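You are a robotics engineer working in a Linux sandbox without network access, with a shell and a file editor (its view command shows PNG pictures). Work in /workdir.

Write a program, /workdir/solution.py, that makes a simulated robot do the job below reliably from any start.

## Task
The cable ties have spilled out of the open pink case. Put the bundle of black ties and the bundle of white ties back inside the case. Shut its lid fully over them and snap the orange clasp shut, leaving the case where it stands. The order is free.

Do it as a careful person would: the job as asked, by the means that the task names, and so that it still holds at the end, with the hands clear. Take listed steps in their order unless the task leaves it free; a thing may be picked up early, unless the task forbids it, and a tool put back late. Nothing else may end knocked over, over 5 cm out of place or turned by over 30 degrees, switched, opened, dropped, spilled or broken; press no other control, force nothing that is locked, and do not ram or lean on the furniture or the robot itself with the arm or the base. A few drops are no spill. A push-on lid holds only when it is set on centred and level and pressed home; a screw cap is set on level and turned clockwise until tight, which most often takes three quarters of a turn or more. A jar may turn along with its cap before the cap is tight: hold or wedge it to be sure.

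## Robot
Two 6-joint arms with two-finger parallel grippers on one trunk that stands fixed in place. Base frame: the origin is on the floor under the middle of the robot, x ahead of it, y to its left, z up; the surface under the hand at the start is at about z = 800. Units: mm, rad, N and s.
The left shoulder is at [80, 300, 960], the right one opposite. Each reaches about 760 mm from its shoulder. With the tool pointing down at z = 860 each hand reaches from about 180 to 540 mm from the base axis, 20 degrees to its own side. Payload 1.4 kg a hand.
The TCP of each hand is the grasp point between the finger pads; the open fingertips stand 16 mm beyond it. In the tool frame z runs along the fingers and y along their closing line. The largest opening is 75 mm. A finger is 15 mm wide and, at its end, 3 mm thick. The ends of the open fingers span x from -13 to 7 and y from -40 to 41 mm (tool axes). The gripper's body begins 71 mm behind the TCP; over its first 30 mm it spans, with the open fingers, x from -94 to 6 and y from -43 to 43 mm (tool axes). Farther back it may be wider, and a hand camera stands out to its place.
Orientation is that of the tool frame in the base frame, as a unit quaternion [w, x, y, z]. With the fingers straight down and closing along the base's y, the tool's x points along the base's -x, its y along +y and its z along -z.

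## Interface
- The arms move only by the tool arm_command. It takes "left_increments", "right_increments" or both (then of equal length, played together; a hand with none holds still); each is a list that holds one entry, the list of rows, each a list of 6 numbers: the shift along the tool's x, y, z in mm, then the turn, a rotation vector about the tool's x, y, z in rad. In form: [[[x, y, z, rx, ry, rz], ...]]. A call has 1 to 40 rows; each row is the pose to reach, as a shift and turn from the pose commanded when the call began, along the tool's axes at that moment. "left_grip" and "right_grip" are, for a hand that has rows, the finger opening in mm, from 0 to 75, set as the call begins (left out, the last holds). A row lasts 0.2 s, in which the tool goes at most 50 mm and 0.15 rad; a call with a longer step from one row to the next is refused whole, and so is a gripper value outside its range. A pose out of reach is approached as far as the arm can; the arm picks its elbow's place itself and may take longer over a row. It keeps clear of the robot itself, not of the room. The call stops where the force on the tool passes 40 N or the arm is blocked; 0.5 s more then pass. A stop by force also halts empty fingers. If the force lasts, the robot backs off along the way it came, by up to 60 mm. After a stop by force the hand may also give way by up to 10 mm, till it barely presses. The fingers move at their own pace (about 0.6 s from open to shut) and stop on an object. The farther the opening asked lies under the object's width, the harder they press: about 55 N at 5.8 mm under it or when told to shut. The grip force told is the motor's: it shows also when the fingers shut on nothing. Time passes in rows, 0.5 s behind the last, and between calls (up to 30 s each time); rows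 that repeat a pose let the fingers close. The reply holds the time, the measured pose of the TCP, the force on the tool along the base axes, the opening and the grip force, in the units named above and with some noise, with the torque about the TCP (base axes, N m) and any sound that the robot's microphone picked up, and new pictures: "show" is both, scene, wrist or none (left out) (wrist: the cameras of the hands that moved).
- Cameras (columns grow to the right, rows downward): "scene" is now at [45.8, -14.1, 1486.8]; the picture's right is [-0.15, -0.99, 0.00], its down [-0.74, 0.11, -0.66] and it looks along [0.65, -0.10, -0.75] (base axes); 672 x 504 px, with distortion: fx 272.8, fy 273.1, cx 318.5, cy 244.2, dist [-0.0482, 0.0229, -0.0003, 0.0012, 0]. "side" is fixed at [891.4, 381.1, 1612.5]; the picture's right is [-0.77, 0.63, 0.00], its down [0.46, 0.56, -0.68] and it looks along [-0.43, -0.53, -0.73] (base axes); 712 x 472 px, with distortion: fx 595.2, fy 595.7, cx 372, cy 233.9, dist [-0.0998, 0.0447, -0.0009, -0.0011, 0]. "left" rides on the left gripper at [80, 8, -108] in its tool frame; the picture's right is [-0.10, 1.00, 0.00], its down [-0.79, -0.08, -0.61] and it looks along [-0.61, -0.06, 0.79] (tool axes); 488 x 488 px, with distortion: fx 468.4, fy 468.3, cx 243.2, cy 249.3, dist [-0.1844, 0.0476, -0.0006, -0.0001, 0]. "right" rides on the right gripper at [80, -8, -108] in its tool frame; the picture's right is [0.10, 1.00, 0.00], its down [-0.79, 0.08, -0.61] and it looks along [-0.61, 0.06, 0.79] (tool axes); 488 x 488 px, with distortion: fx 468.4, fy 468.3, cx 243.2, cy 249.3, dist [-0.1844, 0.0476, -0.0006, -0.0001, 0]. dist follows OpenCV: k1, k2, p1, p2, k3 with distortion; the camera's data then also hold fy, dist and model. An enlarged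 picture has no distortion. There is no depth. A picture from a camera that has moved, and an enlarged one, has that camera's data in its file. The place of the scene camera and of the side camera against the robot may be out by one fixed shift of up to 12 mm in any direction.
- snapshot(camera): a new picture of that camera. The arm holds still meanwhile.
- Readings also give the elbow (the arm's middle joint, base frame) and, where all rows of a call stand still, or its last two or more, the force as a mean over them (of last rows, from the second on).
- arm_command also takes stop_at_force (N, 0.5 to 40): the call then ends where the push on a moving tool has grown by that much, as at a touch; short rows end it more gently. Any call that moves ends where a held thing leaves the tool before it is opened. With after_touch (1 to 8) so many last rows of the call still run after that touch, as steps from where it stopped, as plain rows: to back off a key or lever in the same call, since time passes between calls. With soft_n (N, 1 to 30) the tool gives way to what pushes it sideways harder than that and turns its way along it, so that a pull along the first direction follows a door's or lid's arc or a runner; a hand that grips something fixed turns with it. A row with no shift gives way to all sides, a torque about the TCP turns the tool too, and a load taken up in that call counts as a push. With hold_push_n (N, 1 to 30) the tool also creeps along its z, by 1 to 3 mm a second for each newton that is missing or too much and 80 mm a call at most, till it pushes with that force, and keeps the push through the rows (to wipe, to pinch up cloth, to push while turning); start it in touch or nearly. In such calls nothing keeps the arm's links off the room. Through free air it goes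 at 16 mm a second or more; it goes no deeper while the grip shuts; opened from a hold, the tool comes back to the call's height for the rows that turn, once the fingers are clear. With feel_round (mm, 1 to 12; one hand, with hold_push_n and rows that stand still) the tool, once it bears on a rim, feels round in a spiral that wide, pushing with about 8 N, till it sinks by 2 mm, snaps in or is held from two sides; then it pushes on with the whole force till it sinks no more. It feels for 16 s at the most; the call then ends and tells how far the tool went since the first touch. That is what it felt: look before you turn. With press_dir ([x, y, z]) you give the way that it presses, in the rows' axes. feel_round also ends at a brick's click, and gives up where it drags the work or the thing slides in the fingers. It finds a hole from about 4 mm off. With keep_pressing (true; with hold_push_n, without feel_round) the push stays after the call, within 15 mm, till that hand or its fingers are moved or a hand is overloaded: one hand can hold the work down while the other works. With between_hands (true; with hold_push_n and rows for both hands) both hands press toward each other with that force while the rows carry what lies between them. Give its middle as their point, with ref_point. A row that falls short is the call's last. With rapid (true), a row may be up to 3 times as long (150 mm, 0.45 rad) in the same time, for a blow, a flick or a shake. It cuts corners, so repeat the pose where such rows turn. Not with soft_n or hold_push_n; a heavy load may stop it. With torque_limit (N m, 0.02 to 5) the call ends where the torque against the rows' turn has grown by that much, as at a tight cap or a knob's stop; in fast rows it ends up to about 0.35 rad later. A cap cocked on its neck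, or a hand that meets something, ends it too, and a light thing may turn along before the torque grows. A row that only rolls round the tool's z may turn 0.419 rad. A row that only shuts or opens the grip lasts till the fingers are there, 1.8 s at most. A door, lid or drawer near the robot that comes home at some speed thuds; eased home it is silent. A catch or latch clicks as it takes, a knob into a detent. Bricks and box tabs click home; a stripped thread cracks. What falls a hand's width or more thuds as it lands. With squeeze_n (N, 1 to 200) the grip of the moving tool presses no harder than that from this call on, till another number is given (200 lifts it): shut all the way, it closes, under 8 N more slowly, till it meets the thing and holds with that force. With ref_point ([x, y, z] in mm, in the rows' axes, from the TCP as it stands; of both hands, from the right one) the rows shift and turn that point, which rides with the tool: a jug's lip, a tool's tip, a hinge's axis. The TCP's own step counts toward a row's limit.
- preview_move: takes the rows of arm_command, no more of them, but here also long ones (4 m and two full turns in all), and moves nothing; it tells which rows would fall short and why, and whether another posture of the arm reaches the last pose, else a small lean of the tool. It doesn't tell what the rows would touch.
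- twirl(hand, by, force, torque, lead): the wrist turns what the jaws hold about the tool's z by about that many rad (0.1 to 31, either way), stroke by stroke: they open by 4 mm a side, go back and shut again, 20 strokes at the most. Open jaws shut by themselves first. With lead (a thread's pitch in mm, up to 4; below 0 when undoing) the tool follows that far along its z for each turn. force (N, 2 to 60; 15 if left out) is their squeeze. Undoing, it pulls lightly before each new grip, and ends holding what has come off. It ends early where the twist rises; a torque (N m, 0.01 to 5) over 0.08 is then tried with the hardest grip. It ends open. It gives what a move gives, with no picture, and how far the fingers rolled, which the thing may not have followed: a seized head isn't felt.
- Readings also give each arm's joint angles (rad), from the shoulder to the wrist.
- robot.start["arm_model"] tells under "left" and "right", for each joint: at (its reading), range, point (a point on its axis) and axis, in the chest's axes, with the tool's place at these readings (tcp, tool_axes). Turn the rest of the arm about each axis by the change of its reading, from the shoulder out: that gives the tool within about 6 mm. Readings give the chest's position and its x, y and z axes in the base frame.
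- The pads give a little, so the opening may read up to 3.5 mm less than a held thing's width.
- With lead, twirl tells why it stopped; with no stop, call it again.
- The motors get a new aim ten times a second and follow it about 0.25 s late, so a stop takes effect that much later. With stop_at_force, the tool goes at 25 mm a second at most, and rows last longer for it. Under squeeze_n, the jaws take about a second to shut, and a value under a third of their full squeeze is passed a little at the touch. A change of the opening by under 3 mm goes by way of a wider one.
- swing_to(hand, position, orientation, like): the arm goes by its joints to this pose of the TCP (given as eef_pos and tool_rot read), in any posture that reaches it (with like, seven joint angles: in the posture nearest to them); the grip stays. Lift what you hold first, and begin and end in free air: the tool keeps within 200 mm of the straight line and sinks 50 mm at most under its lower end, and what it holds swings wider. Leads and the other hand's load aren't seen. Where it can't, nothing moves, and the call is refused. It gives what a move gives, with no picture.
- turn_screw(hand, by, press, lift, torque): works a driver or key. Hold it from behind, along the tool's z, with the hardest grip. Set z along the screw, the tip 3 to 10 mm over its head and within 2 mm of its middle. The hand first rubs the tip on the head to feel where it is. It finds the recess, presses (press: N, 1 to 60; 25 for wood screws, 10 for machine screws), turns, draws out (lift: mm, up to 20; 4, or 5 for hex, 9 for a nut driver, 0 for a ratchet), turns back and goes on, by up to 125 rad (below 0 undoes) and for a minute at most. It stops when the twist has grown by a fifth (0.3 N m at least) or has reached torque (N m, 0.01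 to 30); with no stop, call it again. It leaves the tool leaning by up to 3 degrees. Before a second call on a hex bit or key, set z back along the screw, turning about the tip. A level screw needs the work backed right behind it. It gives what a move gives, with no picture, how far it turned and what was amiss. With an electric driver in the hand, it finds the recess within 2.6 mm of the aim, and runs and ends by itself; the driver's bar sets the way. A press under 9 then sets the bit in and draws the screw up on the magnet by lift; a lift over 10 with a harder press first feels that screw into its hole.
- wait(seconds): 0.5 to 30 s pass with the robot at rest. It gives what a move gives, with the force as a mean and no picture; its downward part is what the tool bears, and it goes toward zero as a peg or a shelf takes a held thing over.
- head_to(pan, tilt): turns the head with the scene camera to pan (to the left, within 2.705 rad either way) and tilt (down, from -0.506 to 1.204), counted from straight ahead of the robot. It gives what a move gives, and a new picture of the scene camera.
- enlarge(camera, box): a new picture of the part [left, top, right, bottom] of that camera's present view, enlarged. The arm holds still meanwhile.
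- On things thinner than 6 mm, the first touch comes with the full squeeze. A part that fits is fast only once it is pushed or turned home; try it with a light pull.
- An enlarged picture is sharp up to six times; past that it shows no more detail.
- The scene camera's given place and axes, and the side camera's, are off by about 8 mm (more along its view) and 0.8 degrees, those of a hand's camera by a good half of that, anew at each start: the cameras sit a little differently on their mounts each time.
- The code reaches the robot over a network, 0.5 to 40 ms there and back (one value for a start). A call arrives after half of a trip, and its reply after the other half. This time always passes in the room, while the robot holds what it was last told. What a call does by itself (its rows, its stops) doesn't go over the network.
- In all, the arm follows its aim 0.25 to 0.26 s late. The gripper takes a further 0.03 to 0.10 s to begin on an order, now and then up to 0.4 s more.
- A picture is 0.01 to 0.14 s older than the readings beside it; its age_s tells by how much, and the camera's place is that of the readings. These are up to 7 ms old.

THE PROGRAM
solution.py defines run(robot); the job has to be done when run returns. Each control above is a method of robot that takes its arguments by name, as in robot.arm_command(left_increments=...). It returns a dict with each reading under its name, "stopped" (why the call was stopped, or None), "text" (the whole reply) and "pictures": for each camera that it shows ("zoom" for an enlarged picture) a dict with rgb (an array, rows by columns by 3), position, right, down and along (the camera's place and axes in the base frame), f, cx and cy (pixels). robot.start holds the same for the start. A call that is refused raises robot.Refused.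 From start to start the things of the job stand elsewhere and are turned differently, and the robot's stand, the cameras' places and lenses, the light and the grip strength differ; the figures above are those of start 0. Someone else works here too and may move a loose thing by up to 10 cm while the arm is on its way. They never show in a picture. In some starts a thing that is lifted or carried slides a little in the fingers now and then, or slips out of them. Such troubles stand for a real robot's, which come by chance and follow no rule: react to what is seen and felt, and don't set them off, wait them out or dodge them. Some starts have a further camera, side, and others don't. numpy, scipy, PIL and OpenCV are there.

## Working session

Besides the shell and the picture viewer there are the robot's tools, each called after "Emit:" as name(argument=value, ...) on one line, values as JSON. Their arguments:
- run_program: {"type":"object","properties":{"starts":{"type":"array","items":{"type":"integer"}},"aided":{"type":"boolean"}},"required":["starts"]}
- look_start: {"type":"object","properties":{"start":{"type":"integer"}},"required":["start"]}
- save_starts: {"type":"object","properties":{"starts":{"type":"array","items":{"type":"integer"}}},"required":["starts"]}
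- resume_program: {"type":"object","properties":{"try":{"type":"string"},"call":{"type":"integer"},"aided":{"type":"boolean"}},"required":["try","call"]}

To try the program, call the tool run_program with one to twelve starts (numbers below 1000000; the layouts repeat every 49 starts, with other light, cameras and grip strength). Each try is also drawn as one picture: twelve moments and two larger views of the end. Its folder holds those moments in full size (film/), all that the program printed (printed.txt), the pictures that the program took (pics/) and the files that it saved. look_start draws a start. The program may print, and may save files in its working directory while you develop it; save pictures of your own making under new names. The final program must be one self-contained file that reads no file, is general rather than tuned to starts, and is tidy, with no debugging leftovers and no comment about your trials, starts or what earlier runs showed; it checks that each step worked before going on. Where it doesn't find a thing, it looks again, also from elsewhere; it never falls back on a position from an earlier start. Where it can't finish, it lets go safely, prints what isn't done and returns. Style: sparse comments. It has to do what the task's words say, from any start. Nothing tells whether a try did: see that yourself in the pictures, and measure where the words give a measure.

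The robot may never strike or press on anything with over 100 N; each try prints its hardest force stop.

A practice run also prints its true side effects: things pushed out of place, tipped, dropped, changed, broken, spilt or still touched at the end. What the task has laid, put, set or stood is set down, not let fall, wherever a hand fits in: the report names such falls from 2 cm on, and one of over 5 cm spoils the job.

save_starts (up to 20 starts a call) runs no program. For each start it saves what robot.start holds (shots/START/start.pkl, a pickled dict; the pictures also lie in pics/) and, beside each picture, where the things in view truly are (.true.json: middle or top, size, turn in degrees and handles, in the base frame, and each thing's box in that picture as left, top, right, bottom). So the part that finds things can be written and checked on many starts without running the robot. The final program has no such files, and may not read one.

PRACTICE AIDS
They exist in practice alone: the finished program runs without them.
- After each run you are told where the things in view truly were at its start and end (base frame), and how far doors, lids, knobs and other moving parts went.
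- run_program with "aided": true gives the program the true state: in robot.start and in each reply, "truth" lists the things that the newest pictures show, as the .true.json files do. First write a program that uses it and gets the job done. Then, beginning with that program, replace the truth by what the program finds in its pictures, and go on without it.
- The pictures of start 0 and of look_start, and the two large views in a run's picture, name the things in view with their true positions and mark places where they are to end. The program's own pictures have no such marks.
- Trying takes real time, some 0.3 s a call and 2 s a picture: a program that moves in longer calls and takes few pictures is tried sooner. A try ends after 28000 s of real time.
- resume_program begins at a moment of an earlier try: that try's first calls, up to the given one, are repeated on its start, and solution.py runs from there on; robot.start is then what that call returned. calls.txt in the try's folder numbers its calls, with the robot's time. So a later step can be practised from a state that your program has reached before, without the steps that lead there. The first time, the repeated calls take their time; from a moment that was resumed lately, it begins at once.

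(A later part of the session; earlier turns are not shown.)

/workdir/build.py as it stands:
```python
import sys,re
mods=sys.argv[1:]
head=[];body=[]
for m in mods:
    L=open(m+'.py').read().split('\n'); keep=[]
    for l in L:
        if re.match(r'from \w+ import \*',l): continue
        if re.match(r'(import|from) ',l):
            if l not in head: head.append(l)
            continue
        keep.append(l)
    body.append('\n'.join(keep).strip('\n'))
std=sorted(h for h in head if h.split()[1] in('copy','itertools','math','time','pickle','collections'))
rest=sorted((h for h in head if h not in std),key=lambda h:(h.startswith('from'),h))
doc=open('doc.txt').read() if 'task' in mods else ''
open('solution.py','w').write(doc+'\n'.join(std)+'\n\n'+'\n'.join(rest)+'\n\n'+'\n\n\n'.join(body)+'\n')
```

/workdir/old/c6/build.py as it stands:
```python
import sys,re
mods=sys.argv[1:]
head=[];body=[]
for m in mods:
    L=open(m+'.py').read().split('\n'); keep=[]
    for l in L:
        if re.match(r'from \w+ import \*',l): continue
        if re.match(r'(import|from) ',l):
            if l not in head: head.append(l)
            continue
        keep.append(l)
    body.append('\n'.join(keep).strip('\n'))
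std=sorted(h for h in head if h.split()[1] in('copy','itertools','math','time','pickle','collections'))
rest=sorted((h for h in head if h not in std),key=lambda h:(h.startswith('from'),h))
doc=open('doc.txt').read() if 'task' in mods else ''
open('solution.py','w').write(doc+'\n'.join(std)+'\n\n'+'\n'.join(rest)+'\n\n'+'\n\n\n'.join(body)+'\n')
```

```bash
cd /workdir; cat arm.py world.py
```

```text
import numpy as np
from vision import *


def between(a, b, shift, turn):
    """Poses on the straight way from pose a to pose b, without a."""
    d, w = b[0] - a[0], rotvec(a[1].T @ b[1])
    n = int(np.ceil(max(1, np.linalg.norm(d) / shift, np.linalg.norm(w) / turn)))
    t = np.arange(1, n + 1)[:, None] / n
    return a[0] + t * d, a[1] @ rot(t * w)


class Arm:
    """One arm. Its model takes joint readings to poses over the table; its camera keeps that model calibrated."""
    PLAY = np.radians([0.18, 0.62, 0.45, 0.33, 0.22, 0.26])
    GIVE = np.array([1, 1, 1, 2.5, 5, 5])
    # Joint offsets, two link lengths, the shoulder's place, the camera's turn and shift on its mount.
    SPREAD = np.r_[np.radians([1.5, 1.5, 1.5, 3.5, 1.5, 3]), 4, 4, 15, 15, 3, [0.005] * 3, [4] * 3]
    DRIFT = np.r_[np.radians([0, 0.05, 0.05, 0.15, 0.1, 0.1]), 0, 0, 0.3, 0.3, 0.8, [0] * 6]

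    def __init__(self, robot, side):
        self.robot, self.side = robot, side
        self.model = self.nominal = Kinematics(robot.start, side)
        self.errors, self.cov, self.looks = np.zeros(17), np.diag(self.SPREAD ** 2), 0
        self.take(robot.start)
        self.restart()
        self.held = self.source = None

    def take(self, reply):
        self.reply = reply
        self.q = np.array(reply[self.side + '_joint angles'])[JOINTS]
        self.read = self.nominal.forward(self.q)[:2]
        self.gap = reply[self.side + '_finger_gap']

    def restart(self):
        self.aim, self.sent, self.lead, self.trim = self.q, self.q, np.zeros(6), np.zeros(6)

    def pose(self, q=None):
        return self.model.forward(self.q if q is None else q)[:2]

    def steps(self, a, b, shift, turn):
        """Joint vectors from a to b, without a, between which the tool moves no more than shift and turn."""
        p, R, _ = self.nominal.forward(np.linspace(a, b, 9))
        shifts = np.linalg.norm(np.diff(p, axis=0), axis=1) / shift
        turns = np.linalg.norm(rotvec(R[:-1].swapaxes(1, 2) @ R[1:]), axis=1) / turn
        return np.linspace(a, b, 1 + int(np.ceil(8 * max(*shifts, *turns, 0.01))))[1:]

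    def send(self, qs, grip=None, **options):
        """Plays joint vectors as rows. False where the arm was stopped on the way."""
        qs = np.concatenate([self.steps(a, b, 47, 0.14) for a, b in zip([self.sent, *qs], qs)])
        for part in np.split(qs, range(40, len(qs), 40)):
            (p0, R0, _), (p, R, _) = self.nominal.forward(self.sent), self.nominal.forward(part)
            call = dict(options, **{self.side + '_increments': [np.c_[(p - p0) @ R0, rotvec(R0.T @ R)].tolist()]})
            if grip is not None:
                call[self.side + '_grip'] = grip
            self.take(self.robot.arm_command(**call))
            self.sent = part[-1]
            if self.reply['stopped'] or any('out of reach' in key for key in self.reply):
                self.restart()
                return False
        return True

    def follow(self, path, pace=34, **options):
        """Goes through joint vectors, each joint sent a little ahead to make up for its friction."""
        rows = []
        for q in path:
            for step in self.steps(self.aim, q, pace, min(pace / 200, 0.11)):
                self.lead = np.clip(self.lead + np.clip(2.3 * (step - self.aim), -self.PLAY, self.PLAY), -self.PLAY, self.PLAY)
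                self.aim = step
                rows.append(step + self.lead + self.trim)
        return self.send(rows, **options)

    def line(self, p, R=None, **options):
        here = self.pose(self.aim)
        q, room = self.model.inverse(*between(here, (p, here[1] if R is None else R), 36, 0.11))
        return room.min() > -0.1 and self.follow(q, **options)

    def miss(self):
        return self.pose(self.aim)[0] - self.pose()[0]

    def jacobian(self):
        return (self.pose(self.q + 1e-3 * np.eye(6))[0] - self.pose()[0]) / 1e-3

    def press(self, depth):
        """Aims that much lower in the way that the joints give, so that the push goes straight down."""
        J = self.jacobian()
        give = self.GIVE * J[:, 2]
        return self.follow([self.aim - depth * give / (give @ J[:, 2])], pace=3)

    def correct(self, gain):
        """Trims the next commands by the smallest joint changes that would cancel the TCP's present miss."""
        J = self.jacobian()
        change = gain * J @ np.linalg.solve(J.T @ J + 900 * np.eye(3), np.clip(self.miss(), -7, 7))
        self.trim = np.clip(self.trim + change, -0.02, 0.02)
        self.lead = np.clip(self.lead + 1.5 * change, -self.PLAY, self.PLAY)

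    def settle(self, tries=3):
        """Takes out the arm's miss. False where it is so large that something must be in the way."""
        for _ in range(tries):
            if 1.8 < np.linalg.norm(self.miss()) < 18:
                self.correct(0.6)
                self.follow([self.aim])
        return np.linalg.norm(self.miss()) < 10

    def lift(self, height=50):
        """Raises the hand; at the edge of its reach it also draws it in."""
        p, R = self.pose()
        inward = unit((self.model.base - p) * [1, 1, 0])
        for draw in (0, 0.2, 0.5, 1):
            goal = p + height * (UP + draw * inward)
            if self.model.inverse(goal, R)[1] > -0.1:
                return self.line(goal, R, pace=25)
        return False

    def rest(self):
        """The hand goes on swinging in the joints' play after the motors have stopped."""
        self.take(self.robot.wait(seconds=1))

    def holds(self):
        if self.held is not None and self.reply['stopped']:
            self.rest()
        if self.gap < 4:
            self.held = None
        return self.held is not None

    def grip(self, gap):
        self.follow([self.aim] * 2, grip=gap)

    def placed(self, view, errors):
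        """The hand camera's view, moved to where the model says the camera is."""
        p, R, _ = self.nominal.adjusted(errors).forward(self.q)
        place = p + R @ (self.read[1].T @ (view.p - self.read[0]) + errors[14:])
        return view.moved(R @ rot(errors[11:14]) @ self.read[1].T, place - view.p)

    def update(self, residual, slack=()):
        """Kalman step on the model's errors and on further offsets with spread slack. Gives a surprise score,
        those offsets, and a function that adopts the result."""
        root = np.linalg.cholesky(self.cov + np.diag(self.DRIFT ** 2))
        u, cov = solve(lambda u: residual(self.errors + root @ u[:17], u[17:] * slack), np.ones(17 + len(slack)))
        errors = self.errors + root @ u[:17]

        def adopt():
            self.errors, self.cov, self.model = errors, root @ cov[:17, :17] @ root.T, self.nominal.adjusted(errors)

        return dot(u, u) + (residual(errors, u[17:] * slack) ** 2).sum(), u[17:] * slack, adopt

    def learn_mount(self, view):
        seen = fingertips(view, *self.read, self.gap) if self.gap > 60 else None
        if seen is not None:
            tips = (FINGER_RIM[2] + [0, self.gap / 2, 0]) * [[1, -1, 1], [1, 1, 1]]

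            def residual(errors, _):
                (p, R, _), camera = self.nominal.adjusted(errors).forward(self.q), self.placed(view, errors)
                c = (p + tips @ R.T - camera.p) @ camera.R
                return ((c[:, :2] / c[:, 2:] - seen) * view.K[0, 0]).ravel() / 1.5

            surprise, _, adopt = self.update(residual)
            if surprise < 20:
                adopt()

    def learn_case(self, view, fit, slack):
        """Matches the model to a fit of the case in this hand's picture; gives the case where it then stands."""
        white = np.linalg.inv(np.linalg.cholesky(fit.cov[:6, :6] * 6))

        def residual(errors, x):
            camera, case = self.placed(view, errors), fit.case.changed(np.r_[x, 0, 0])
            return white @ np.r_[rotvec(fit.case.R @ case.R.T @ camera.R @ fit.view.R.T),
                                 fit.case.world(case.local(camera.p)) - fit.view.p]

        for spread in (slack, 60):
            surprise, x, adopt = self.update(residual, np.array([1, 1, 0.005]) * spread)
            if surprise < 40:
                adopt()
                self.looks += 1
                return fit.case.changed(np.r_[x, 0, 0])
        return None
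import copy
import cv2
import numpy as np
from scipy import ndimage
from scipy.spatial.distance import cdist
from vision import *

# Balls (x, y, z, radius) in tool axes; a finger's y counts outward from its pad.
FINGER_BALLS = np.array([(x, r, z, r) for z, r, xs in (
    (14.5, 1.5, (-2, 6)), (7, 2.5, (-8, -1, 5)), (-3, 3.5, (-16, -6, 4)), (-15, 4.5, (-25, -11, 3)),
    (-30, 6, (-38, -18, 2)), (-48, 8, (-58, -30, 0)), (-63, 9, (-85, -58, -30, -2))) for x in xs])
BODY_BALLS = np.array([(x, y, -86, 17) for x in (-80, -44, -8) for y in (-28, 0, 28)]
                      + [(-44, 0, z, 34) for z in (-115, -140, -166)] + [(20, 0, -112, 9), (50, 0, -112, 9)])
FINGERS = 2 * len(FINGER_BALLS)
COARSE = np.r_[0:FINGERS:5, FINGERS:FINGERS + len(BODY_BALLS) + 6]


def hand_balls(side, gap):
    fingers = [(FINGER_BALLS + [0, gap / 2, 0, 0]) * [1, s, 1, 1] for s in (-1, 1)]
    return np.concatenate([*fingers, BODY_BALLS, [(85, 8 if side == 'left' else -8, -113, 16)]])


def arm_balls(arm, q, gap, held=None):
    """Middles and radii of balls that cover the hand, the arm's links and what is held, with a margin."""
    p, R, joints = arm.model.forward(q)
    hand = hand_balls(arm.side, gap)
    links = np.array([(0, 0.5, 0.5), (0, 1, 0), (0.25, 0.75, 0), (0.5, 0.5, 0), (1, 0, 0)]) @ joints
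    middles = [p[..., None, :] + hand[:, :3] @ R.swapaxes(-1, -2), links]
    radii = [hand[:, 3] + 0.04 * (16 - hand[:, 2]), [48] * 5]
    if held is not None:
        middles.append(p[..., None, :] + held @ R.swapaxes(-1, -2))
        radii.append([4] * held.shape[-2])
    return np.concatenate(middles, -2), np.concatenate(radii)


def swept(arm, qs, gap):
    balls, radii = arm_balls(arm, np.atleast_2d(qs), gap)
    return balls[:, COARSE].reshape(-1, 3), np.tile(radii[COARSE], len(balls))


def box_distance(v, low, high):
    d = np.maximum(np.subtract(low, v), v - high)
    return np.sqrt((np.maximum(d, 0) ** 2).sum(-1)) + np.minimum(d.max(-1), 0)


def disc(radius):
    return cv2.getStructuringElement(cv2.MORPH_ELLIPSE, (2 * radius + 1,) * 2)


class Room:
    """Distances to whatever else stands on the table, bounded by its outline in a picture from above."""
    CELL, CORNER, SHAPE = 7.0, np.array([140.0, -700.0, TABLE]), (120, 200, 56)

    def __init__(self, view):
        ground = self.CORNER + self.CELL * np.moveaxis(np.indices((*self.SHAPE[:2], 1)), 0, -1)[:, :, 0]
        levels = self.CELL * np.arange(self.SHAPE[2])

        def below(mask, z=0):
            return (sample(mask, view.pixels(ground + z * UP)) > 0.5).astype(np.uint8)

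        def opened(mask, radius):
            return cv2.morphologyEx(mask, cv2.MORPH_OPEN, disc(radius))

        blue = opened(below(view.blue), 2)
        table = np.maximum.accumulate(cv2.fillConvexPoly(blue, cv2.convexHull(cv2.findNonZero(blue)), 1), axis=0)
        taken = below(~view.blue & ~view.hidden) & cv2.dilate(cv2.erode(table, disc(1)), np.ones((1, 61), np.uint8))
        pale = cv2.morphologyEx(below(~view.blue & ~view.warm & (view.light > 1.2)), cv2.MORPH_CLOSE, disc(2))
        solid = opened(taken & ~cv2.dilate(opened(pale, 4), disc(3)), 1)
        # The foot of a large thing lies in shadow and mirrors the table's blue.
        dim = ~view.blue | (view.light < 0.55)
        foot = cv2.dilate(solid & cv2.dilate(opened(solid, 8), disc(12)), disc(4))
        solid |= foot & below(dim & ~view.hidden, levels[2])
        for ring in cv2.findContours(solid, cv2.RETR_EXTERNAL, cv2.CHAIN_APPROX_SIMPLE)[0]:
            solid |= cv2.fillConvexPoly(np.zeros_like(solid), cv2.convexHull(ring), 1) & below(view.hidden)
        depth = self.CELL * cv2.distanceTransform(solid, cv2.DIST_L2, 5)
        cap = np.minimum(5 * cv2.dilate(depth, disc(6)), 165 + np.maximum(depth - 60, 0))
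        self.height = 12.0 * taken
        columns = view.pixels(ground[solid > 0][:, None] + levels[:, None] * UP)
        hull = (sample(cv2.morphologyEx(dim.astype(np.uint8), cv2.MORPH_CLOSE, disc(3)), columns) > 0.5) | (levels < 14)
        self.height[solid > 0] = np.minimum(cap[solid > 0], self.CELL * np.logical_and.accumulate(hull, 1).sum(1))
        self.build(depth)

    def build(self, depth):
        levels = self.CELL * np.arange(self.SHAPE[2])
        empty = levels >= self.height[..., None]
        self.field = self.CELL * (ndimage.distance_transform_edt(empty) - 0.5)
        self.field[~empty] = -np.minimum(depth[..., None], self.height[..., None] - levels)[~empty]

    def distance(self, v):
        return ndimage.map_coordinates(self.field, np.moveaxis((v - self.CORNER) / self.CELL, -1, 0), order=1, mode='nearest')


def case_distances(case, v, lid=None, clasp=None):
    """Distances from the case's body, its lid and its clasp; the angles may be arrays."""
    v = case.local(v)
    body = np.maximum(box_distance(v, (-95, -55, 0), (95, 55, 36)), -box_distance(v, (-92, -52, -99), (92, 52, 999)))

    def undo(centre, i, angle):
        d, c, s = v - centre, np.cos(angle), np.sin(angle)
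        turned = d.copy()
        turned[..., i], turned[..., 2] = c * d[..., i] - s * d[..., 2], s * d[..., i] + c * d[..., 2]
        return turned + centre

    on_lid = undo(Case.HINGE, 1, case.lid if lid is None else lid)
    on_clasp = undo(Case.PIVOT, 0, case.clasp if clasp is None else clasp)
    return (body, np.min([box_distance(on_lid, b.min(0), b.max(0)) for b in Case.LID], 0),
            np.min([box_distance(on_clasp, b.min(0), b.max(0)) for b in Case.CLASP[2:]], 0))


class World:
    """bundles: the loose ones; packed: those in the case, in its frame; other: the arm that stands in the way."""

    def __init__(self, room, case):
        self.room, self.case, self.bundles, self.packed, self.other = room, case, {}, {}, None

    def knows(self, colour):
        return colour in self.bundles or colour in self.packed

    def note(self, colour, bundle):
        self.bundles.pop(colour, None)
        self.packed.pop(colour, None)
        if self.case.covers(bundle.p) and bundle.p[2] < TABLE + 12:
            self.packed[colour] = Bundle(self.case.local(bundle.p), bundle.yaw - self.case.yaw)
        else:
            self.bundles[colour] = bundle

    def beside(self, arm, p, R):
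        """This world with that arm standing in it at all those poses."""
        world = copy.copy(self)
        world.other = swept(arm, arm.model.inverse(p, R)[0], 0)
        return world

    def clearance(self, v):
        return np.min([self.room.distance(v), *case_distances(self.case, v)], 0)

    def from_other(self, v):
        middles, sizes = self.other
        return (cdist(v.reshape(-1, 3), middles) - sizes).min(1).reshape(v.shape[:-1])

    def crowding(self, arm, q, gap, held=None, touch='', skip=None, **angles):
        """By how many mm the arm comes too near anything. held: points that ride with the tool; touch: the parts of
        the case that the fingers may meet; skip: the bundle that does not count."""
        held = arm.held if held is None else held
        balls, radii = arm_balls(arm, q, gap, held)
        finger = np.arange(len(radii)) < FINGERS
        carried = np.arange(len(radii)) >= len(radii) - (0 if held is None else held.shape[-2])
        near = np.minimum(self.room.distance(balls), balls[..., 2] - TABLE + 12 * (finger | carried))
        body, lid, clasp = case_distances(self.case, balls, **angles)
        # A touch on the open lid's top tips the case over.
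        for name, d in (('body', body), ('lid', lid - 7 * ~(finger | carried)), ('clasp', clasp)):
            near = np.minimum(near, d + 12 * finger * (name in touch))
        packed = {colour: Bundle(self.case.world(b.p), b.yaw + self.case.yaw) for colour, b in self.packed.items()}
        for colour, b in {**self.bundles, **packed}.items():
            if colour != skip:
                near = np.minimum(near, box_distance((balls - b.p) @ b.R, (-70, -13, -6), (70, 13, 6)) + 4 - 6 * carried)
        if self.other is not None:
            near[..., COARSE] = np.minimum(near[..., COARSE], self.from_other(balls[..., COARSE, :]) - 26)
        return (radii - near).max(-1)

    def shortfall(self, arm, p, R, gap, **options):
        """For each path of poses, the worst lack of clearance or reach in mm; below zero there is room to spare."""
        q, room = arm.model.inverse(p, R)
        lack = -200 * room.min(-1)
        near = lack < 60
        options = {k: v[near] if isinstance(v, np.ndarray) and len(v) == len(near) else v for k, v in options.items()}
        lack[~near] += 60
        lack[near] = np.maximum(lack[near], 0) + np.maximum(self.crowding(arm, q[near], gap, **options).max(-1), np.minimum(lack[near], 0))
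        return lack


def strain(lack):
    return 0.4 * np.maximum(lack + 8, 0) + 3 * np.maximum(lack, 0)
```

```bash
cd /workdir; python3 build.py kin vision arm world plan task spy2 exp10 && cat sm.py && cat tr.py && cat pic.py && cat t55.py
```

```text
import sys,glob,re,os
for d in sorted(glob.glob(f'runs/{sys.argv[1]}_start*'),key=os.path.getmtime):
    if not os.path.exists(d+'/log.txt'): continue
    out=[]
    for l in open(d+'/log.txt'):
        w=l.split()
        if w[1]=='gripped': out.append('G%.0f'%float(w[2]))
        elif w[1]=='exact': out.append('c%.0f'%float(w[-1]))
        elif w[1]=='after': out.append(w[2])
        elif w[1]=='release': out.append('R')
        elif w[1]=='in' and float(w[3])>0.06: out.append('inplace'+w[3])
        elif w[1]=='look' and w[2]=='case' and 'None' in l: out.append('nofit'+w[0])
        elif w[1]=='look' and w[2]=='for' and float(w[-1])<0.55: out.append('?')
        elif w[1]=='lid': out.append('lid%.0f'%float(w[2]))
        elif w[1]=='share': out.append('share'+w[2]+w[3][0]+('!' if w[4]=='None' else ''))
        elif w[1]=='hook': out.append('h(%s,%.1f)'%(w[-2],float(w[-1])))
        elif w[1]=='clasp' and w[2]!='in': out.append('cl%.0f'%float(w[3]))
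        elif w[1]=='clasp': out.append('S%.0f'%float(w[4]))
        elif w[1]=='slide': out.append('sl')
        elif w[1]=='!!': out.append('['+w[0]+(' '.join(w[2:14]) if w[2]!='None' else ' '.join(w[3:])[:60].replace("{'heard': ",'').strip("}'"))+']')
    print(d[5:],' '.join(out),open(d+'/printed.txt').read().strip()[:60] if os.path.exists(d+'/printed.txt') else '')
import pickle,sys,numpy as np
np.set_printoptions(suppress=True,linewidth=200,precision=1)
L=pickle.load(open(f'runs/{sys.argv[1]}/log.pkl','rb'))
a,b=int(sys.argv[2]),int(sys.argv[3])
for i,(name,kw,o) in enumerate(L):
    if not a<=i<=b: continue
    T={t['name']:t for t in o.get('truth',[])}
    s='%3d %-11s'%(i,name[:11])
    for side in('left','right'):
        if side+'_increments' in kw:
            s+=' %s n%2d %s gap %2.0f F%s'%(side[0],len(kw[side+'_increments'][0]),np.array(o[side+'_eef_pos']).round(),o[side+'_finger_gap'],np.array(o[side+'_contact_force']).round())
    for n,k in(('pink case','C'),('black cable tie bundle','B'),('white cable tie bundle','W')):
        if n in T: s+=' %s%s %d'%(k,np.array(T[n]['centre']).round(),T[n]['yaw'])
    if 'pink case lid' in T: s+=' lid %s'%T['pink case lid']['now']
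    if 'orange case clasp' in T: s+=' cl %s'%T['orange case clasp']['now']
    print(s,o.get('stopped') or '')
import pickle,sys,cv2,numpy as np
from mont import mont
ims=[];lab=[]
for a in sys.argv[3:]:
    run,ns=a.split(':'); L=pickle.load(open(f'runs/{run}/log.pkl','rb'))
    for n in ns.split(','):
        P=L[int(n)][2]['pictures']; im=list(P.values())[0]['rgb'][...,::-1].copy(); ims.append(cv2.resize(im,None,fx=488/im.shape[0],fy=488/im.shape[0])); lab.append(run[9:]+'#'+n)
mont(ims,'v/pic.png',int(sys.argv[1]),float(sys.argv[2]),lab)
from off import *
for s in eval(sys.argv[1]):
    w,arms=world(s); w.bundles={}; w.case.lid=0; t=time.time()
    c,worker,holder,y=plan_clasp(w,arms)
    if holder: w=w.beside(holder,*hold(holder,w.case,y))
    x,c2=plan_hook(w,worker); p,R,_,over=hook(worker,w.case,x)
    print(s,'total %.0f'%c,worker.side,bool(holder),x,'cost %.0f over %.2f'%(c2,over),'z local',R[0][:,2]@w.case.R,'tips',w.case.local(p+R[0]@TIP)[[1,2,5,8]].round().tolist(),'%.0fs'%(time.time()-t),flush=True)
```

Emit:
run_program(starts=[15,42,35,5,13,31,1,48], aided=true)

```text
start 15: the program ran to its end; ended at 395 s after 133 calls; force stops 0; side effects: none; picture: runs/034_start15/film.png
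truly, at the start (base frame, mm): black cable tie bundle middle [318.0, 52.0, 806.0], turned -71.0 degrees; pink case middle [589.0, -83.0, 818.0], turned -98.0 degrees; white cable tie bundle middle [555.0, 155.0, 806.0], turned -158.0 degrees; pink case lid middle [671.0, -95.0, 889.0], turned to 110.0 degrees (shut 0.0, open 110.0); orange case clasp middle [573.0, -194.0, 815.0], turned to 70.0 degrees (shut 0.0, open 70.0); wound stator middle [375.0, -372.0, 824.0], turned 179.0 degrees; wound stator middle [420.0, -279.0, 824.0], turned 178.0 degrees; green pen middle [307.0, 342.0, 804.0], turned -110.0 degrees; wound stator middle [419.0, -371.0, 861.0], turned -88.0 degrees; wound stator middle [464.0, -280.0, 861.0], turned -92.0 degrees; wound stator middle [463.0, -372.0, 898.0], turned -180.0 degrees; wound stator middle [335.0, -464.0, 824.0], turned -88.0 degrees; wound stator middle [379.0, -464.0, 861.0], turned 179.0 degrees; tally book middle [559.0, 308.0, 804.0], turned -172.0 degrees; wound stator middle [463.0, -372.0, 824.0], turned 179.0 degrees; wound stator middle [422.0, -463.0, 898.0], turned 179.0 degrees
truly, at the end (base frame, mm): black cable tie bundle middle [616.0, -86.0, 810.0], turned -103.0 degrees; pink case middle [592.0, -84.0, 818.0], turned -97.0 degrees; white cable tie bundle middle [575.0, -76.0, 810.0], turned -109.0 degrees; pink case lid middle [591.0, -84.0, 841.0], turned to -0.0 degrees (shut 0.0, open 110.0); orange case clasp middle [579.0, -187.0, 829.0], turned to 0.0 degrees (shut 0.0, open 70.0); wound stator middle [422.0, -463.0, 898.0], turned 179.0 degrees; wound stator middle [379.0, -464.0, 861.0], turned 179.0 degrees; wound stator middle [466.0, -465.0, 935.0], turned 178.0 degrees; wound stator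 middle [335.0, -464.0, 824.0], turned -88.0 degrees; wound stator middle [408.0, -556.0, 898.0], turned 180.0 degrees; wound stator middle [364.0, -555.0, 861.0], turned -179.0 degrees; wound stator middle [452.0, -556.0, 935.0], turned -90.0 degrees; wound stator middle [419.0, -371.0, 861.0], turned -88.0 degrees; wound stator middle [509.0, -464.0, 972.0], turned 180.0 degrees; wound stator middle [463.0, -372.0, 898.0], turned -180.0 degrees; wound stator middle [375.0, -372.0, 824.0], turned 179.0 degrees
truly, parts that move: pink case lid turns from 0 (shut) to 110 (open) degrees: 110 at the start, -0 to 110 on the way, -0 at the end; orange case clasp turns from 0 (shut) to 70 (open) degrees: 70 at the start, 0 to 70 on the way, 0 at the end; black-grip vice lever turns from 0 (shut) to 100 (open) degrees: 0 at the start, 0 to 0 on the way, 0 at the end; black-grip vice jaw slides from -14 (shut) to 2 (open) mm: -0 at the start, -0 to -0 on the way, -0 at the end

start 42: the program ran to its end; ended at 397 s after 124 calls; force stops 0; side effects: none; picture: runs/034_start42/film.png
truly, at the start (base frame, mm): black cable tie bundle middle [377.0, 68.0, 806.0], turned -84.0 degrees; pink case middle [702.0, -129.0, 818.0], turned -103.0 degrees; white cable tie bundle middle [726.0, 66.0, 806.0], turned -102.0 degrees; pink case lid middle [782.0, -148.0, 889.0], turned to 110.0 degrees (shut 0.0, open 110.0); orange case clasp middle [677.0, -239.0, 815.0], turned to 70.0 degrees (shut 0.0, open 70.0); wound stator middle [470.0, -329.0, 824.0], turned 178.0 degrees; green pen middle [340.0, 292.0, 804.0], turned -110.0 degrees; wound stator middle [514.0, -330.0, 861.0], turned -92.0 degrees; wound stator middle [425.0, -422.0, 824.0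], turned 179.0 degrees; wound stator middle [469.0, -421.0, 861.0], turned -88.0 degrees; wound stator middle [558.0, -329.0, 898.0], turned 179.0 degrees; wound stator middle [513.0, -422.0, 898.0], turned -180.0 degrees; wound stator middle [558.0, -330.0, 824.0], turned -89.0 degrees; wound stator middle [513.0, -422.0, 824.0], turned 179.0 degrees; wound stator middle [557.0, -423.0, 861.0], turned 178.0 degrees; wound stator middle [557.0, -421.0, 935.0], turned 179.0 degrees
truly, at the end (base frame, mm): black cable tie bundle middle [736.0, -131.0, 810.0], turned -97.0 degrees; pink case middle [708.0, -128.0, 818.0], turned -100.0 degrees; white cable tie bundle middle [702.0, -121.0, 818.0], turned -126.0 degrees; pink case lid middle [707.0, -129.0, 841.0], turned to -0.0 degrees (shut 0.0, open 110.0); orange case clasp middle [689.0, -231.0, 829.0], turned to 1.6 degrees (shut 0.0, open 70.0); wound stator middle [429.0, -514.0, 861.0], turned 179.0 degrees; wound stator middle [472.0, -513.0, 898.0], turned 179.0 degrees; wound stator middle [385.0, -514.0, 824.0], turned -88.0 degrees; wound stator middle [469.0, -421.0, 861.0], turned -88.0 degrees; wound stator middle [425.0, -422.0, 824.0], turned 179.0 degrees; green pen middle [340.0, 292.0, 804.0], turned -110.0 degrees; wound stator middle [516.0, -515.0, 935.0], turned 178.0 degrees; wound stator middle [513.0, -422.0, 898.0], turned -180.0 degrees; wound stator middle [414.0, -605.0, 861.0], turned -179.0 degrees; wound stator middle [458.0, -606.0, 898.0], turned 180.0 degrees; wound stator middle [370.0, -607.0, 824.0], turned 179.0 degrees
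truly, parts that move: pink case lid turns from 0 (shut) to 110 (open) degrees: 110 at the start, -0 to 110 on the way, -0 at the end; orange case clasp turns from 0 (shut) to 70 (open) degrees: 70 at the start, 1.5 to 70 on the way, 1.6 at the end; black-grip vice lever turns from 0 (shut) to 100 (open) degrees: 0 at the start, 0 to 0 on the way, 0 at the end; black-grip vice jaw slides from -14 (shut) to 2 (open) mm: -0 at the start, -0 to -0 on the way, -0 at the end

start 35: the program ran to its end; ended at 384 s after 138 calls; force stops 0; side effects: none; picture: runs/034_start35/film.png
truly, at the start (base frame, mm): black cable tie bundle middle [375.0, 19.0, 806.0], turned -179.0 degrees; pink case middle [523.0, -136.0, 818.0], turned -88.0 degrees; white cable tie bundle middle [610.0, 66.0, 806.0], turned -180.0 degrees; pink case lid middle [606.0, -134.0, 889.0], turned to 110.0 degrees (shut 0.0, open 110.0); orange case clasp middle [527.0, -248.0, 815.0], turned to 70.0 degrees (shut 0.0, open 70.0); green pen middle [359.0, 292.0, 804.0], turned -110.0 degrees; wound stator middle [470.0, -329.0, 824.0], turned 178.0 degrees; wound stator middle [514.0, -330.0, 861.0], turned -92.0 degrees; wound stator middle [425.0, -422.0, 824.0], turned 179.0 degrees; wound stator middle [469.0, -421.0, 861.0], turned -88.0 degrees; wound stator middle [558.0, -329.0, 898.0], turned 179.0 degrees; wound stator middle [513.0, -422.0, 898.0], turned -180.0 degrees; wound stator middle [558.0, -330.0, 824.0], turned -89.0 degrees; wound stator middle [513.0, -422.0, 824.0], turned 179.0 degrees; wound stator middle [557.0, -423.0, 861.0], turned 178.0 degrees; wound stator middle [557.0, -421.0, 935.0], turned 179.0 degrees
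truly, at the end (base frame, mm): black cable tie bundle middle [548.0, -125.0, 810.0], turned 95.0 degrees; pink case middle [525.0, -124.0, 818.0], turned -85.0 degrees; white cable tie bundle middle [546.0, -127.0, 822.0], turned 111.0 degrees; pink case lid middle [524.0, -125.0, 841.0], turned to -0.0 degrees (shut 0.0, open 110.0); orange case clasp middle [534.0, -228.0, 829.0], turned to 0.2 degrees (shut 0.0, open 70.0); wound stator middle [429.0, -514.0, 861.0], turned 179.0 degrees; wound stator middle [472.0, -513.0, 898.0], turned 179.0 degrees; wound stator middle [385.0, -514.0, 824.0], turned -88.0 degrees; wound stator middle [469.0, -421.0, 861.0], turned -88.0 degrees; wound stator middle [425.0, -422.0, 824.0], turned 179.0 degrees; wound stator middle [516.0, -515.0, 935.0], turned 178.0 degrees; wound stator middle [513.0, -422.0, 898.0], turned -180.0 degrees; wound stator middle [414.0, -605.0, 861.0], turned -179.0 degrees; wound stator middle [458.0, -606.0, 898.0], turned 180.0 degrees; green pen middle [359.0, 292.0, 804.0], turned -110.0 degrees; wound stator middle [370.0, -607.0, 824.0], turned 179.0 degrees
truly, parts that move: pink case lid turns from 0 (shut) to 110 (open) degrees: 110 at the start, -0 to 110 on the way, -0 at the end; orange case clasp turns from 0 (shut) to 70 (open) degrees: 70 at the start, 0 to 70 on the way, 0.2 at the end; black-grip vice lever turns from 0 (shut) to 100 (open) degrees: 0 at the start, 0 to 0 on the way, 0 at the end

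start 5: the program ran to its end; ended at 348 s after 115 calls; force stops 0; side effects: none; picture: runs/034_start5/film.png
truly, at the start (base frame, mm): black cable tie bundle middle [423.0, 109.0, 806.0], turned 158.0 degrees; pink case middle [590.0, -187.0, 818.0], turned -114.0 degrees; white cable tie bundle middle [687.0, 56.0, 806.0], turned 178.0 degrees; pink case lid middle [665.0, -221.0, 889.0], turned to 110.0 degrees (shut 0.0, open 110.0); orange case clasp middle [544.0, -290.0, 815.0], turned to 70.0 degrees (shut 0.0, open 70.0); green pen middle [380.0, 242.0, 804.0], turned -110.0 degrees; wound stator middle [420.0, -379.0, 824.0], turned 178.0 degrees; wound stator middle [464.0, -380.0, 861.0], turned -92.0 degrees; wound stator middle [508.0, -379.0, 898.0], turned 179.0 degrees; wound stator middle [508.0, -380.0, 824.0], turned -89.0 degrees; wound stator middle [552.0, -379.0, 861.0], turned 179.0 degrees; wound stator middle [419.0, -471.0, 861.0], turned -88.0 degrees; wound stator middle [552.0, -381.0, 935.0], turned 180.0 degrees; wound stator middle [375.0, -472.0, 824.0], turned 179.0 degrees; wound stator middle [463.0, -472.0, 898.0], turned -180.0 degrees; wound stator middle [463.0, -472.0, 824.0], turned 179.0 degrees
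truly, at the end (base frame, mm): black cable tie bundle middle [587.0, -175.0, 810.0], turned -113.0 degrees; pink case middle [597.0, -180.0, 818.0], turned -111.0 degrees; white cable tie bundle middle [634.0, -187.0, 810.0], turned 71.0 degrees; pink case lid middle [596.0, -181.0, 841.0], turned to -0.0 degrees (shut 0.0, open 110.0); orange case clasp middle [560.0, -277.0, 829.0], turned to 0.0 degrees (shut 0.0, open 70.0); wound stator middle [419.0, -471.0, 861.0], turned -88.0 degrees; wound stator middle [422.0, -563.0, 898.0], turned 179.0 degrees; wound stator middle [463.0, -472.0, 898.0], turned -180.0 degrees; wound stator middle [379.0, -564.0, 861.0], turned 179.0 degrees; wound stator middle [375.0, -472.0, 824.0], turned 179.0 degrees; wound stator middle [466.0, -565.0, 935.0], turned 178.0 degrees; wound stator middle [507.0, -471.0, 935.0], turned 179.0 degrees; wound stator middle [335.0, -564.0, 824.0], turned -88.0 degrees; slotted stator middle [372.0, 550.0, 836.0], turned -149.0 degrees; wound stator middle [509.0, -564.0, 972.0], turned 180.0 degrees; wound stator middle [464.0, -380.0, 861.0], turned -92.0 degrees
truly, parts that move: pink case lid turns from 0 (shut) to 110 (open) degrees: 110 at the start, -0 to 110 on the way, -0 at the end; orange case clasp turns from 0 (shut) to 70 (open) degrees: 70 at the start, 0 to 70 on the way, 0 at the end; black-grip vice lever turns from 0 (shut) to 100 (open) degrees: 0 at the start, 0 to 0 on the way, 0 at the end

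start 13: the program ran to its end; ended at 359 s after 121 calls; force stops 0; side effects: none; picture: runs/034_start13/film.png
truly, at the start (base frame, mm): black cable tie bundle middle [417.0, 90.0, 806.0], turned -143.0 degrees; pink case middle [586.0, -164.0, 818.0], turned 51.0 degrees; white cable tie bundle middle [716.0, 82.0, 806.0], turned 74.0 degrees; pink case lid middle [523.0, -111.0, 889.0], turned to 110.0 degrees (shut 0.0, open 110.0); orange case clasp middle [657.0, -77.0, 815.0], turned to 70.0 degrees (shut 0.0, open 70.0); wound stator middle [420.0, -329.0, 824.0], turned 178.0 degrees; wound stator middle [464.0, -330.0, 861.0], turned -92.0 degrees; green pen middle [375.0, 292.0, 804.0], turned -110.0 degrees; wound stator middle [508.0, -329.0, 898.0], turned 179.0 degrees; wound stator middle [419.0, -421.0, 861.0], turned -88.0 degrees; wound stator middle [508.0, -330.0, 824.0], turned -89.0 degrees; wound stator middle [375.0, -422.0, 824.0], turned 179.0 degrees; wound stator middle [463.0, -422.0, 898.0], turned -180.0 degrees; wound stator middle [463.0, -422.0, 824.0], turned 179.0 degrees; wound stator middle [552.0, -329.0, 861.0], turned 179.0 degrees; wound stator middle [507.0, -423.0, 861.0], turned 178.0 degrees
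truly, at the end (base frame, mm): black cable tie bundle middle [576.0, -159.0, 810.0], turned -133.0 degrees; pink case middle [587.0, -166.0, 818.0], turned 50.0 degrees; white cable tie bundle middle [602.0, -192.0, 810.0], turned 41.0 degrees; pink case lid middle [588.0, -166.0, 841.0], turned to -0.0 degrees (shut 0.0, open 110.0); orange case clasp middle [655.0, -87.0, 829.0], turned to 0.0 degrees (shut 0.0, open 70.0); wound stator middle [422.0, -513.0, 898.0], turned 179.0 degrees; wound stator middle [379.0, -514.0, 861.0], turned 179.0 degrees; wound stator middle [419.0, -421.0, 861.0], turned -88.0 degrees; wound stator middle [466.0, -515.0, 935.0], turned 178.0 degrees; wound stator middle [463.0, -422.0, 898.0], turned -180.0 degrees; wound stator middle [375.0, -422.0, 824.0], turned 179.0 degrees; wound stator middle [335.0, -514.0, 824.0], turned -88.0 degrees; wound stator middle [507.0, -421.0, 935.0], turned 179.0 degrees; wound stator middle [509.0, -514.0, 972.0], turned 180.0 degrees; wound stator middle [408.0, -606.0, 898.0], turned 180.0 degrees; wound stator middle [364.0, -605.0, 861.0], turned -179.0 degrees
truly, parts that move: pink case lid turns from 0 (shut) to 110 (open) degrees: 110 at the start, -0 to 110 on the way, -0 at the end; orange case clasp turns from 0 (shut) to 70 (open) degrees: 70 at the start, 0 to 70 on the way, 0 at the end; black-grip vice lever turns from 0 (shut) to 100 (open) degrees: 0 at the start, 0 to 0 on the way, 0 at the end; black-grip vice jaw slides from -14 (shut) to 2 (open) mm: -0 at the start, -0 to -0 on the way, -0 at the end

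start 31: the program ran to its end; ended at 444 s after 166 calls; force stops 0; side effects: white cable tie bundle was let fall 4 cm into its place; picture: runs/034_start31/film.png
truly, at the start (base frame, mm): black cable tie bundle middle [445.0, 206.0, 806.0], turned -97.0 degrees; pink case middle [572.0, -74.0, 818.0], turned 17.0 degrees; white cable tie bundle middle [588.0, 199.0, 806.0], turned 25.0 degrees; pink case lid middle [549.0, 5.0, 889.0], turned to 110.0 degrees (shut 0.0, open 110.0); orange case clasp middle [680.0, -41.0, 815.0], turned to 70.0 degrees (shut 0.0, open 70.0); wound stator middle [375.0, -372.0, 824.0], turned 179.0 degrees; wound stator middle [420.0, -279.0, 824.0], turned 178.0 degrees; wound stator middle [419.0, -371.0, 861.0], turned -88.0 degrees; green pen middle [342.0, 420.0, 804.0], turned -110.0 degrees; wound stator middle [464.0, -280.0, 861.0], turned -92.0 degrees; wound stator middle [463.0, -372.0, 898.0], turned -180.0 degrees; wound stator middle [335.0, -464.0, 824.0], turned -88.0 degrees; wound stator middle [379.0, -464.0, 861.0], turned 179.0 degrees; wound stator middle [463.0, -372.0, 824.0], turned 179.0 degrees; wound stator middle [508.0, -279.0, 898.0], turned 179.0 degrees; wound stator middle [422.0, -463.0, 898.0], turned 179.0 degrees
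truly, at the end (base frame, mm): black cable tie bundle middle [560.0, -54.0, 810.0], turned -163.0 degrees; pink case middle [572.0, -74.0, 818.0], turned 17.0 degrees; white cable tie bundle middle [504.0, 136.0, 813.0], turned 31.0 degrees; pink case lid middle [549.0, 5.0, 889.0], turned to 110.0 degrees (shut 0.0, open 110.0); orange case clasp middle [679.0, -41.0, 815.0], turned to 70.0 degrees (shut 0.0, open 70.0); green pen middle [342.0, 420.0, 804.0], turned -110.0 degrees; black-grip vice lever middle [808.0, 100.0, 930.0], turned to 0.0 degrees (shut 0.0, open 100.0); tally book middle [594.0, 386.0, 804.0], turned -172.0 degrees; slotted stator middle [372.0, 650.0, 836.0], turned -149.0 degrees; wound stator middle [508.0, -279.0, 898.0], turned 179.0 degrees; wound stator middle [464.0, -280.0, 861.0], turned -92.0 degrees; wound stator middle [552.0, -281.0, 935.0], turned 180.0 degrees; wound stator middle [552.0, -279.0, 861.0], turned 179.0 degrees; wound stator middle [420.0, -279.0, 824.0], turned 178.0 degrees; wound stator middle [508.0, -280.0, 824.0], turned -89.0 degrees; wound stator middle [596.0, -279.0, 898.0], turned -88.0 degrees
truly, parts that move: pink case lid turns from 0 (shut) to 110 (open) degrees: 110 at the start, 110 to 110 on the way, 110 at the end; orange case clasp turns from 0 (shut) to 70 (open) degrees: 70 at the start, 70 to 70 on the way, 70 at the end; black-grip vice lever turns from 0 (shut) to 100 (open) degrees: 0 at the start, 0 to 0 on the way, 0 at the end; black-grip vice jaw slides from -14 (shut) to 2 (open) mm: -0 at the start, -0 to -0 on the way, -0 at the end
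Stopped: the white bundle is not in the case. Not done: putting the bundles in, shutting the lid, shutting the clasp.

start 1: the program ran to its end; ended at 406 s after 143 calls; force stops 0; side effects: none; picture: runs/034_start1/film.png
truly, at the start (base frame, mm): black cable tie bundle middle [377.0, 193.0, 806.0], turned -59.0 degrees; pink case middle [583.0, 24.0, 818.0], turned -28.0 degrees; white cable tie bundle middle [591.0, 147.0, 806.0], turned 3.0 degrees; pink case lid middle [622.0, 97.0, 889.0], turned to 110.0 degrees (shut 0.0, open 110.0); orange case clasp middle [682.0, -29.0, 815.0], turned to 70.0 degrees (shut 0.0, open 70.0); wound stator middle [420.0, -329.0, 824.0], turned 178.0 degrees; wound stator middle [464.0, -330.0, 861.0], turned -92.0 degrees; green pen middle [342.0, 343.0, 804.0], turned -110.0 degrees; wound stator middle [508.0, -329.0, 898.0], turned 179.0 degrees; wound stator middle [419.0, -421.0, 861.0], turned -88.0 degrees; wound stator middle [508.0, -330.0, 824.0], turned -89.0 degrees; wound stator middle [375.0, -422.0, 824.0], turned 179.0 degrees; wound stator middle [463.0, -422.0, 898.0], turned -180.0 degrees; wound stator middle [463.0, -422.0, 824.0], turned 179.0 degrees; wound stator middle [552.0, -329.0, 861.0], turned 179.0 degrees; wound stator middle [507.0, -423.0, 861.0], turned 178.0 degrees
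truly, at the end (base frame, mm): black cable tie bundle middle [594.0, 42.0, 810.0], turned 149.0 degrees; pink case middle [583.0, 24.0, 818.0], turned -28.0 degrees; white cable tie bundle middle [570.0, 7.0, 810.0], turned -26.0 degrees; pink case lid middle [583.0, 23.0, 841.0], turned to -0.0 degrees (shut 0.0, open 110.0); orange case clasp middle [675.0, -25.0, 829.0], turned to 0.0 degrees (shut 0.0, open 70.0); wound stator middle [422.0, -513.0, 898.0], turned 179.0 degrees; wound stator middle [379.0, -514.0, 861.0], turned 179.0 degrees; wound stator middle [466.0, -515.0, 935.0], turned 178.0 degrees; wound stator middle [419.0, -421.0, 861.0], turned -88.0 degrees; wound stator middle [463.0, -422.0, 898.0], turned -180.0 degrees; wound stator middle [335.0, -514.0, 824.0], turned -88.0 degrees; wound stator middle [375.0, -422.0, 824.0], turned 179.0 degrees; wound stator middle [507.0, -421.0, 935.0], turned 179.0 degrees; wound stator middle [509.0, -514.0, 972.0], turned 180.0 degrees; green pen middle [342.0, 343.0, 804.0], turned -110.0 degrees; wound stator middle [408.0, -606.0, 898.0], turned 180.0 degrees
truly, parts that move: pink case lid turns from 0 (shut) to 110 (open) degrees: 110 at the start, -0 to 110 on the way, -0 at the end; orange case clasp turns from 0 (shut) to 70 (open) degrees: 70 at the start, 0 to 70 on the way, 0 at the end; black-grip vice lever turns from 0 (shut) to 100 (open) degrees: 0 at the start, 0 to 0 on the way, 0 at the end; black-grip vice jaw slides from -14 (shut) to 2 (open) mm: -0 at the start, -0 to -0 on the way, -0 at the end

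start 48: the program ran to its end; ended at 312 s after 116 calls; force stops 0; side effects: none; picture: runs/034_start48/film.png
truly, at the start (base frame, mm): black cable tie bundle middle [361.0, 199.0, 806.0], turned -130.0 degrees; pink case middle [504.0, -1.0, 818.0], turned 178.0 degrees; white cable tie bundle middle [695.0, 114.0, 806.0], turned 66.0 degrees; pink case lid middle [500.0, -83.0, 889.0], turned to 110.0 degrees (shut 0.0, open 110.0); orange case clasp middle [392.0, 3.0, 815.0], turned to 70.0 degrees (shut 0.0, open 70.0); green pen middle [392.0, 348.0, 804.0], turned -110.0 degrees; wound stator middle [470.0, -329.0, 824.0], turned 178.0 degrees; wound stator middle [514.0, -330.0, 861.0], turned -92.0 degrees; wound stator middle [425.0, -422.0, 824.0], turned 179.0 degrees; wound stator middle [469.0, -421.0, 861.0], turned -88.0 degrees; wound stator middle [558.0, -329.0, 898.0], turned 179.0 degrees; wound stator middle [513.0, -422.0, 898.0], turned -180.0 degrees; wound stator middle [558.0, -330.0, 824.0], turned -89.0 degrees; wound stator middle [513.0, -422.0, 824.0], turned 179.0 degrees; wound stator middle [557.0, -423.0, 861.0], turned 178.0 degrees; wound stator middle [557.0, -421.0, 935.0], turned 179.0 degrees
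truly, at the end (base frame, mm): black cable tie bundle middle [510.0, 13.0, 810.0], turned 176.0 degrees; pink case middle [514.0, 1.0, 818.0], turned 175.0 degrees; white cable tie bundle middle [515.0, -22.0, 810.0], turned 4.0 degrees; pink case lid middle [513.0, 2.0, 841.0], turned to -0.0 degrees (shut 0.0, open 110.0); orange case clasp middle [410.0, 10.0, 829.0], turned to 0.0 degrees (shut 0.0, open 70.0); wound stator middle [429.0, -514.0, 861.0], turned 179.0 degrees; wound stator middle [472.0, -513.0, 898.0], turned 179.0 degrees; wound stator middle [385.0, -514.0, 824.0], turned -88.0 degrees; wound stator middle [469.0, -421.0, 861.0], turned -88.0 degrees; wound stator middle [425.0, -422.0, 824.0], turned 179.0 degrees; wound stator middle [516.0, -515.0, 935.0], turned 178.0 degrees; green pen middle [392.0, 348.0, 804.0], turned -110.0 degrees; wound stator middle [513.0, -422.0, 898.0], turned -180.0 degrees; wound stator middle [414.0, -605.0, 861.0], turned -179.0 degrees; wound stator middle [458.0, -606.0, 898.0], turned 180.0 degrees; wound stator middle [370.0, -607.0, 824.0], turned 179.0 degrees
truly, parts that move: pink case lid turns from 0 (shut) to 110 (open) degrees: 110 at the start, -0 to 110 on the way, -0 at the end; orange case clasp turns from 0 (shut) to 70 (open) degrees: 70 at the start, 0 to 70 on the way, 0 at the end; black-grip vice lever turns from 0 (shut) to 100 (open) degrees: 0 at the start, 0 to 0 on the way, 0 at the end
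```

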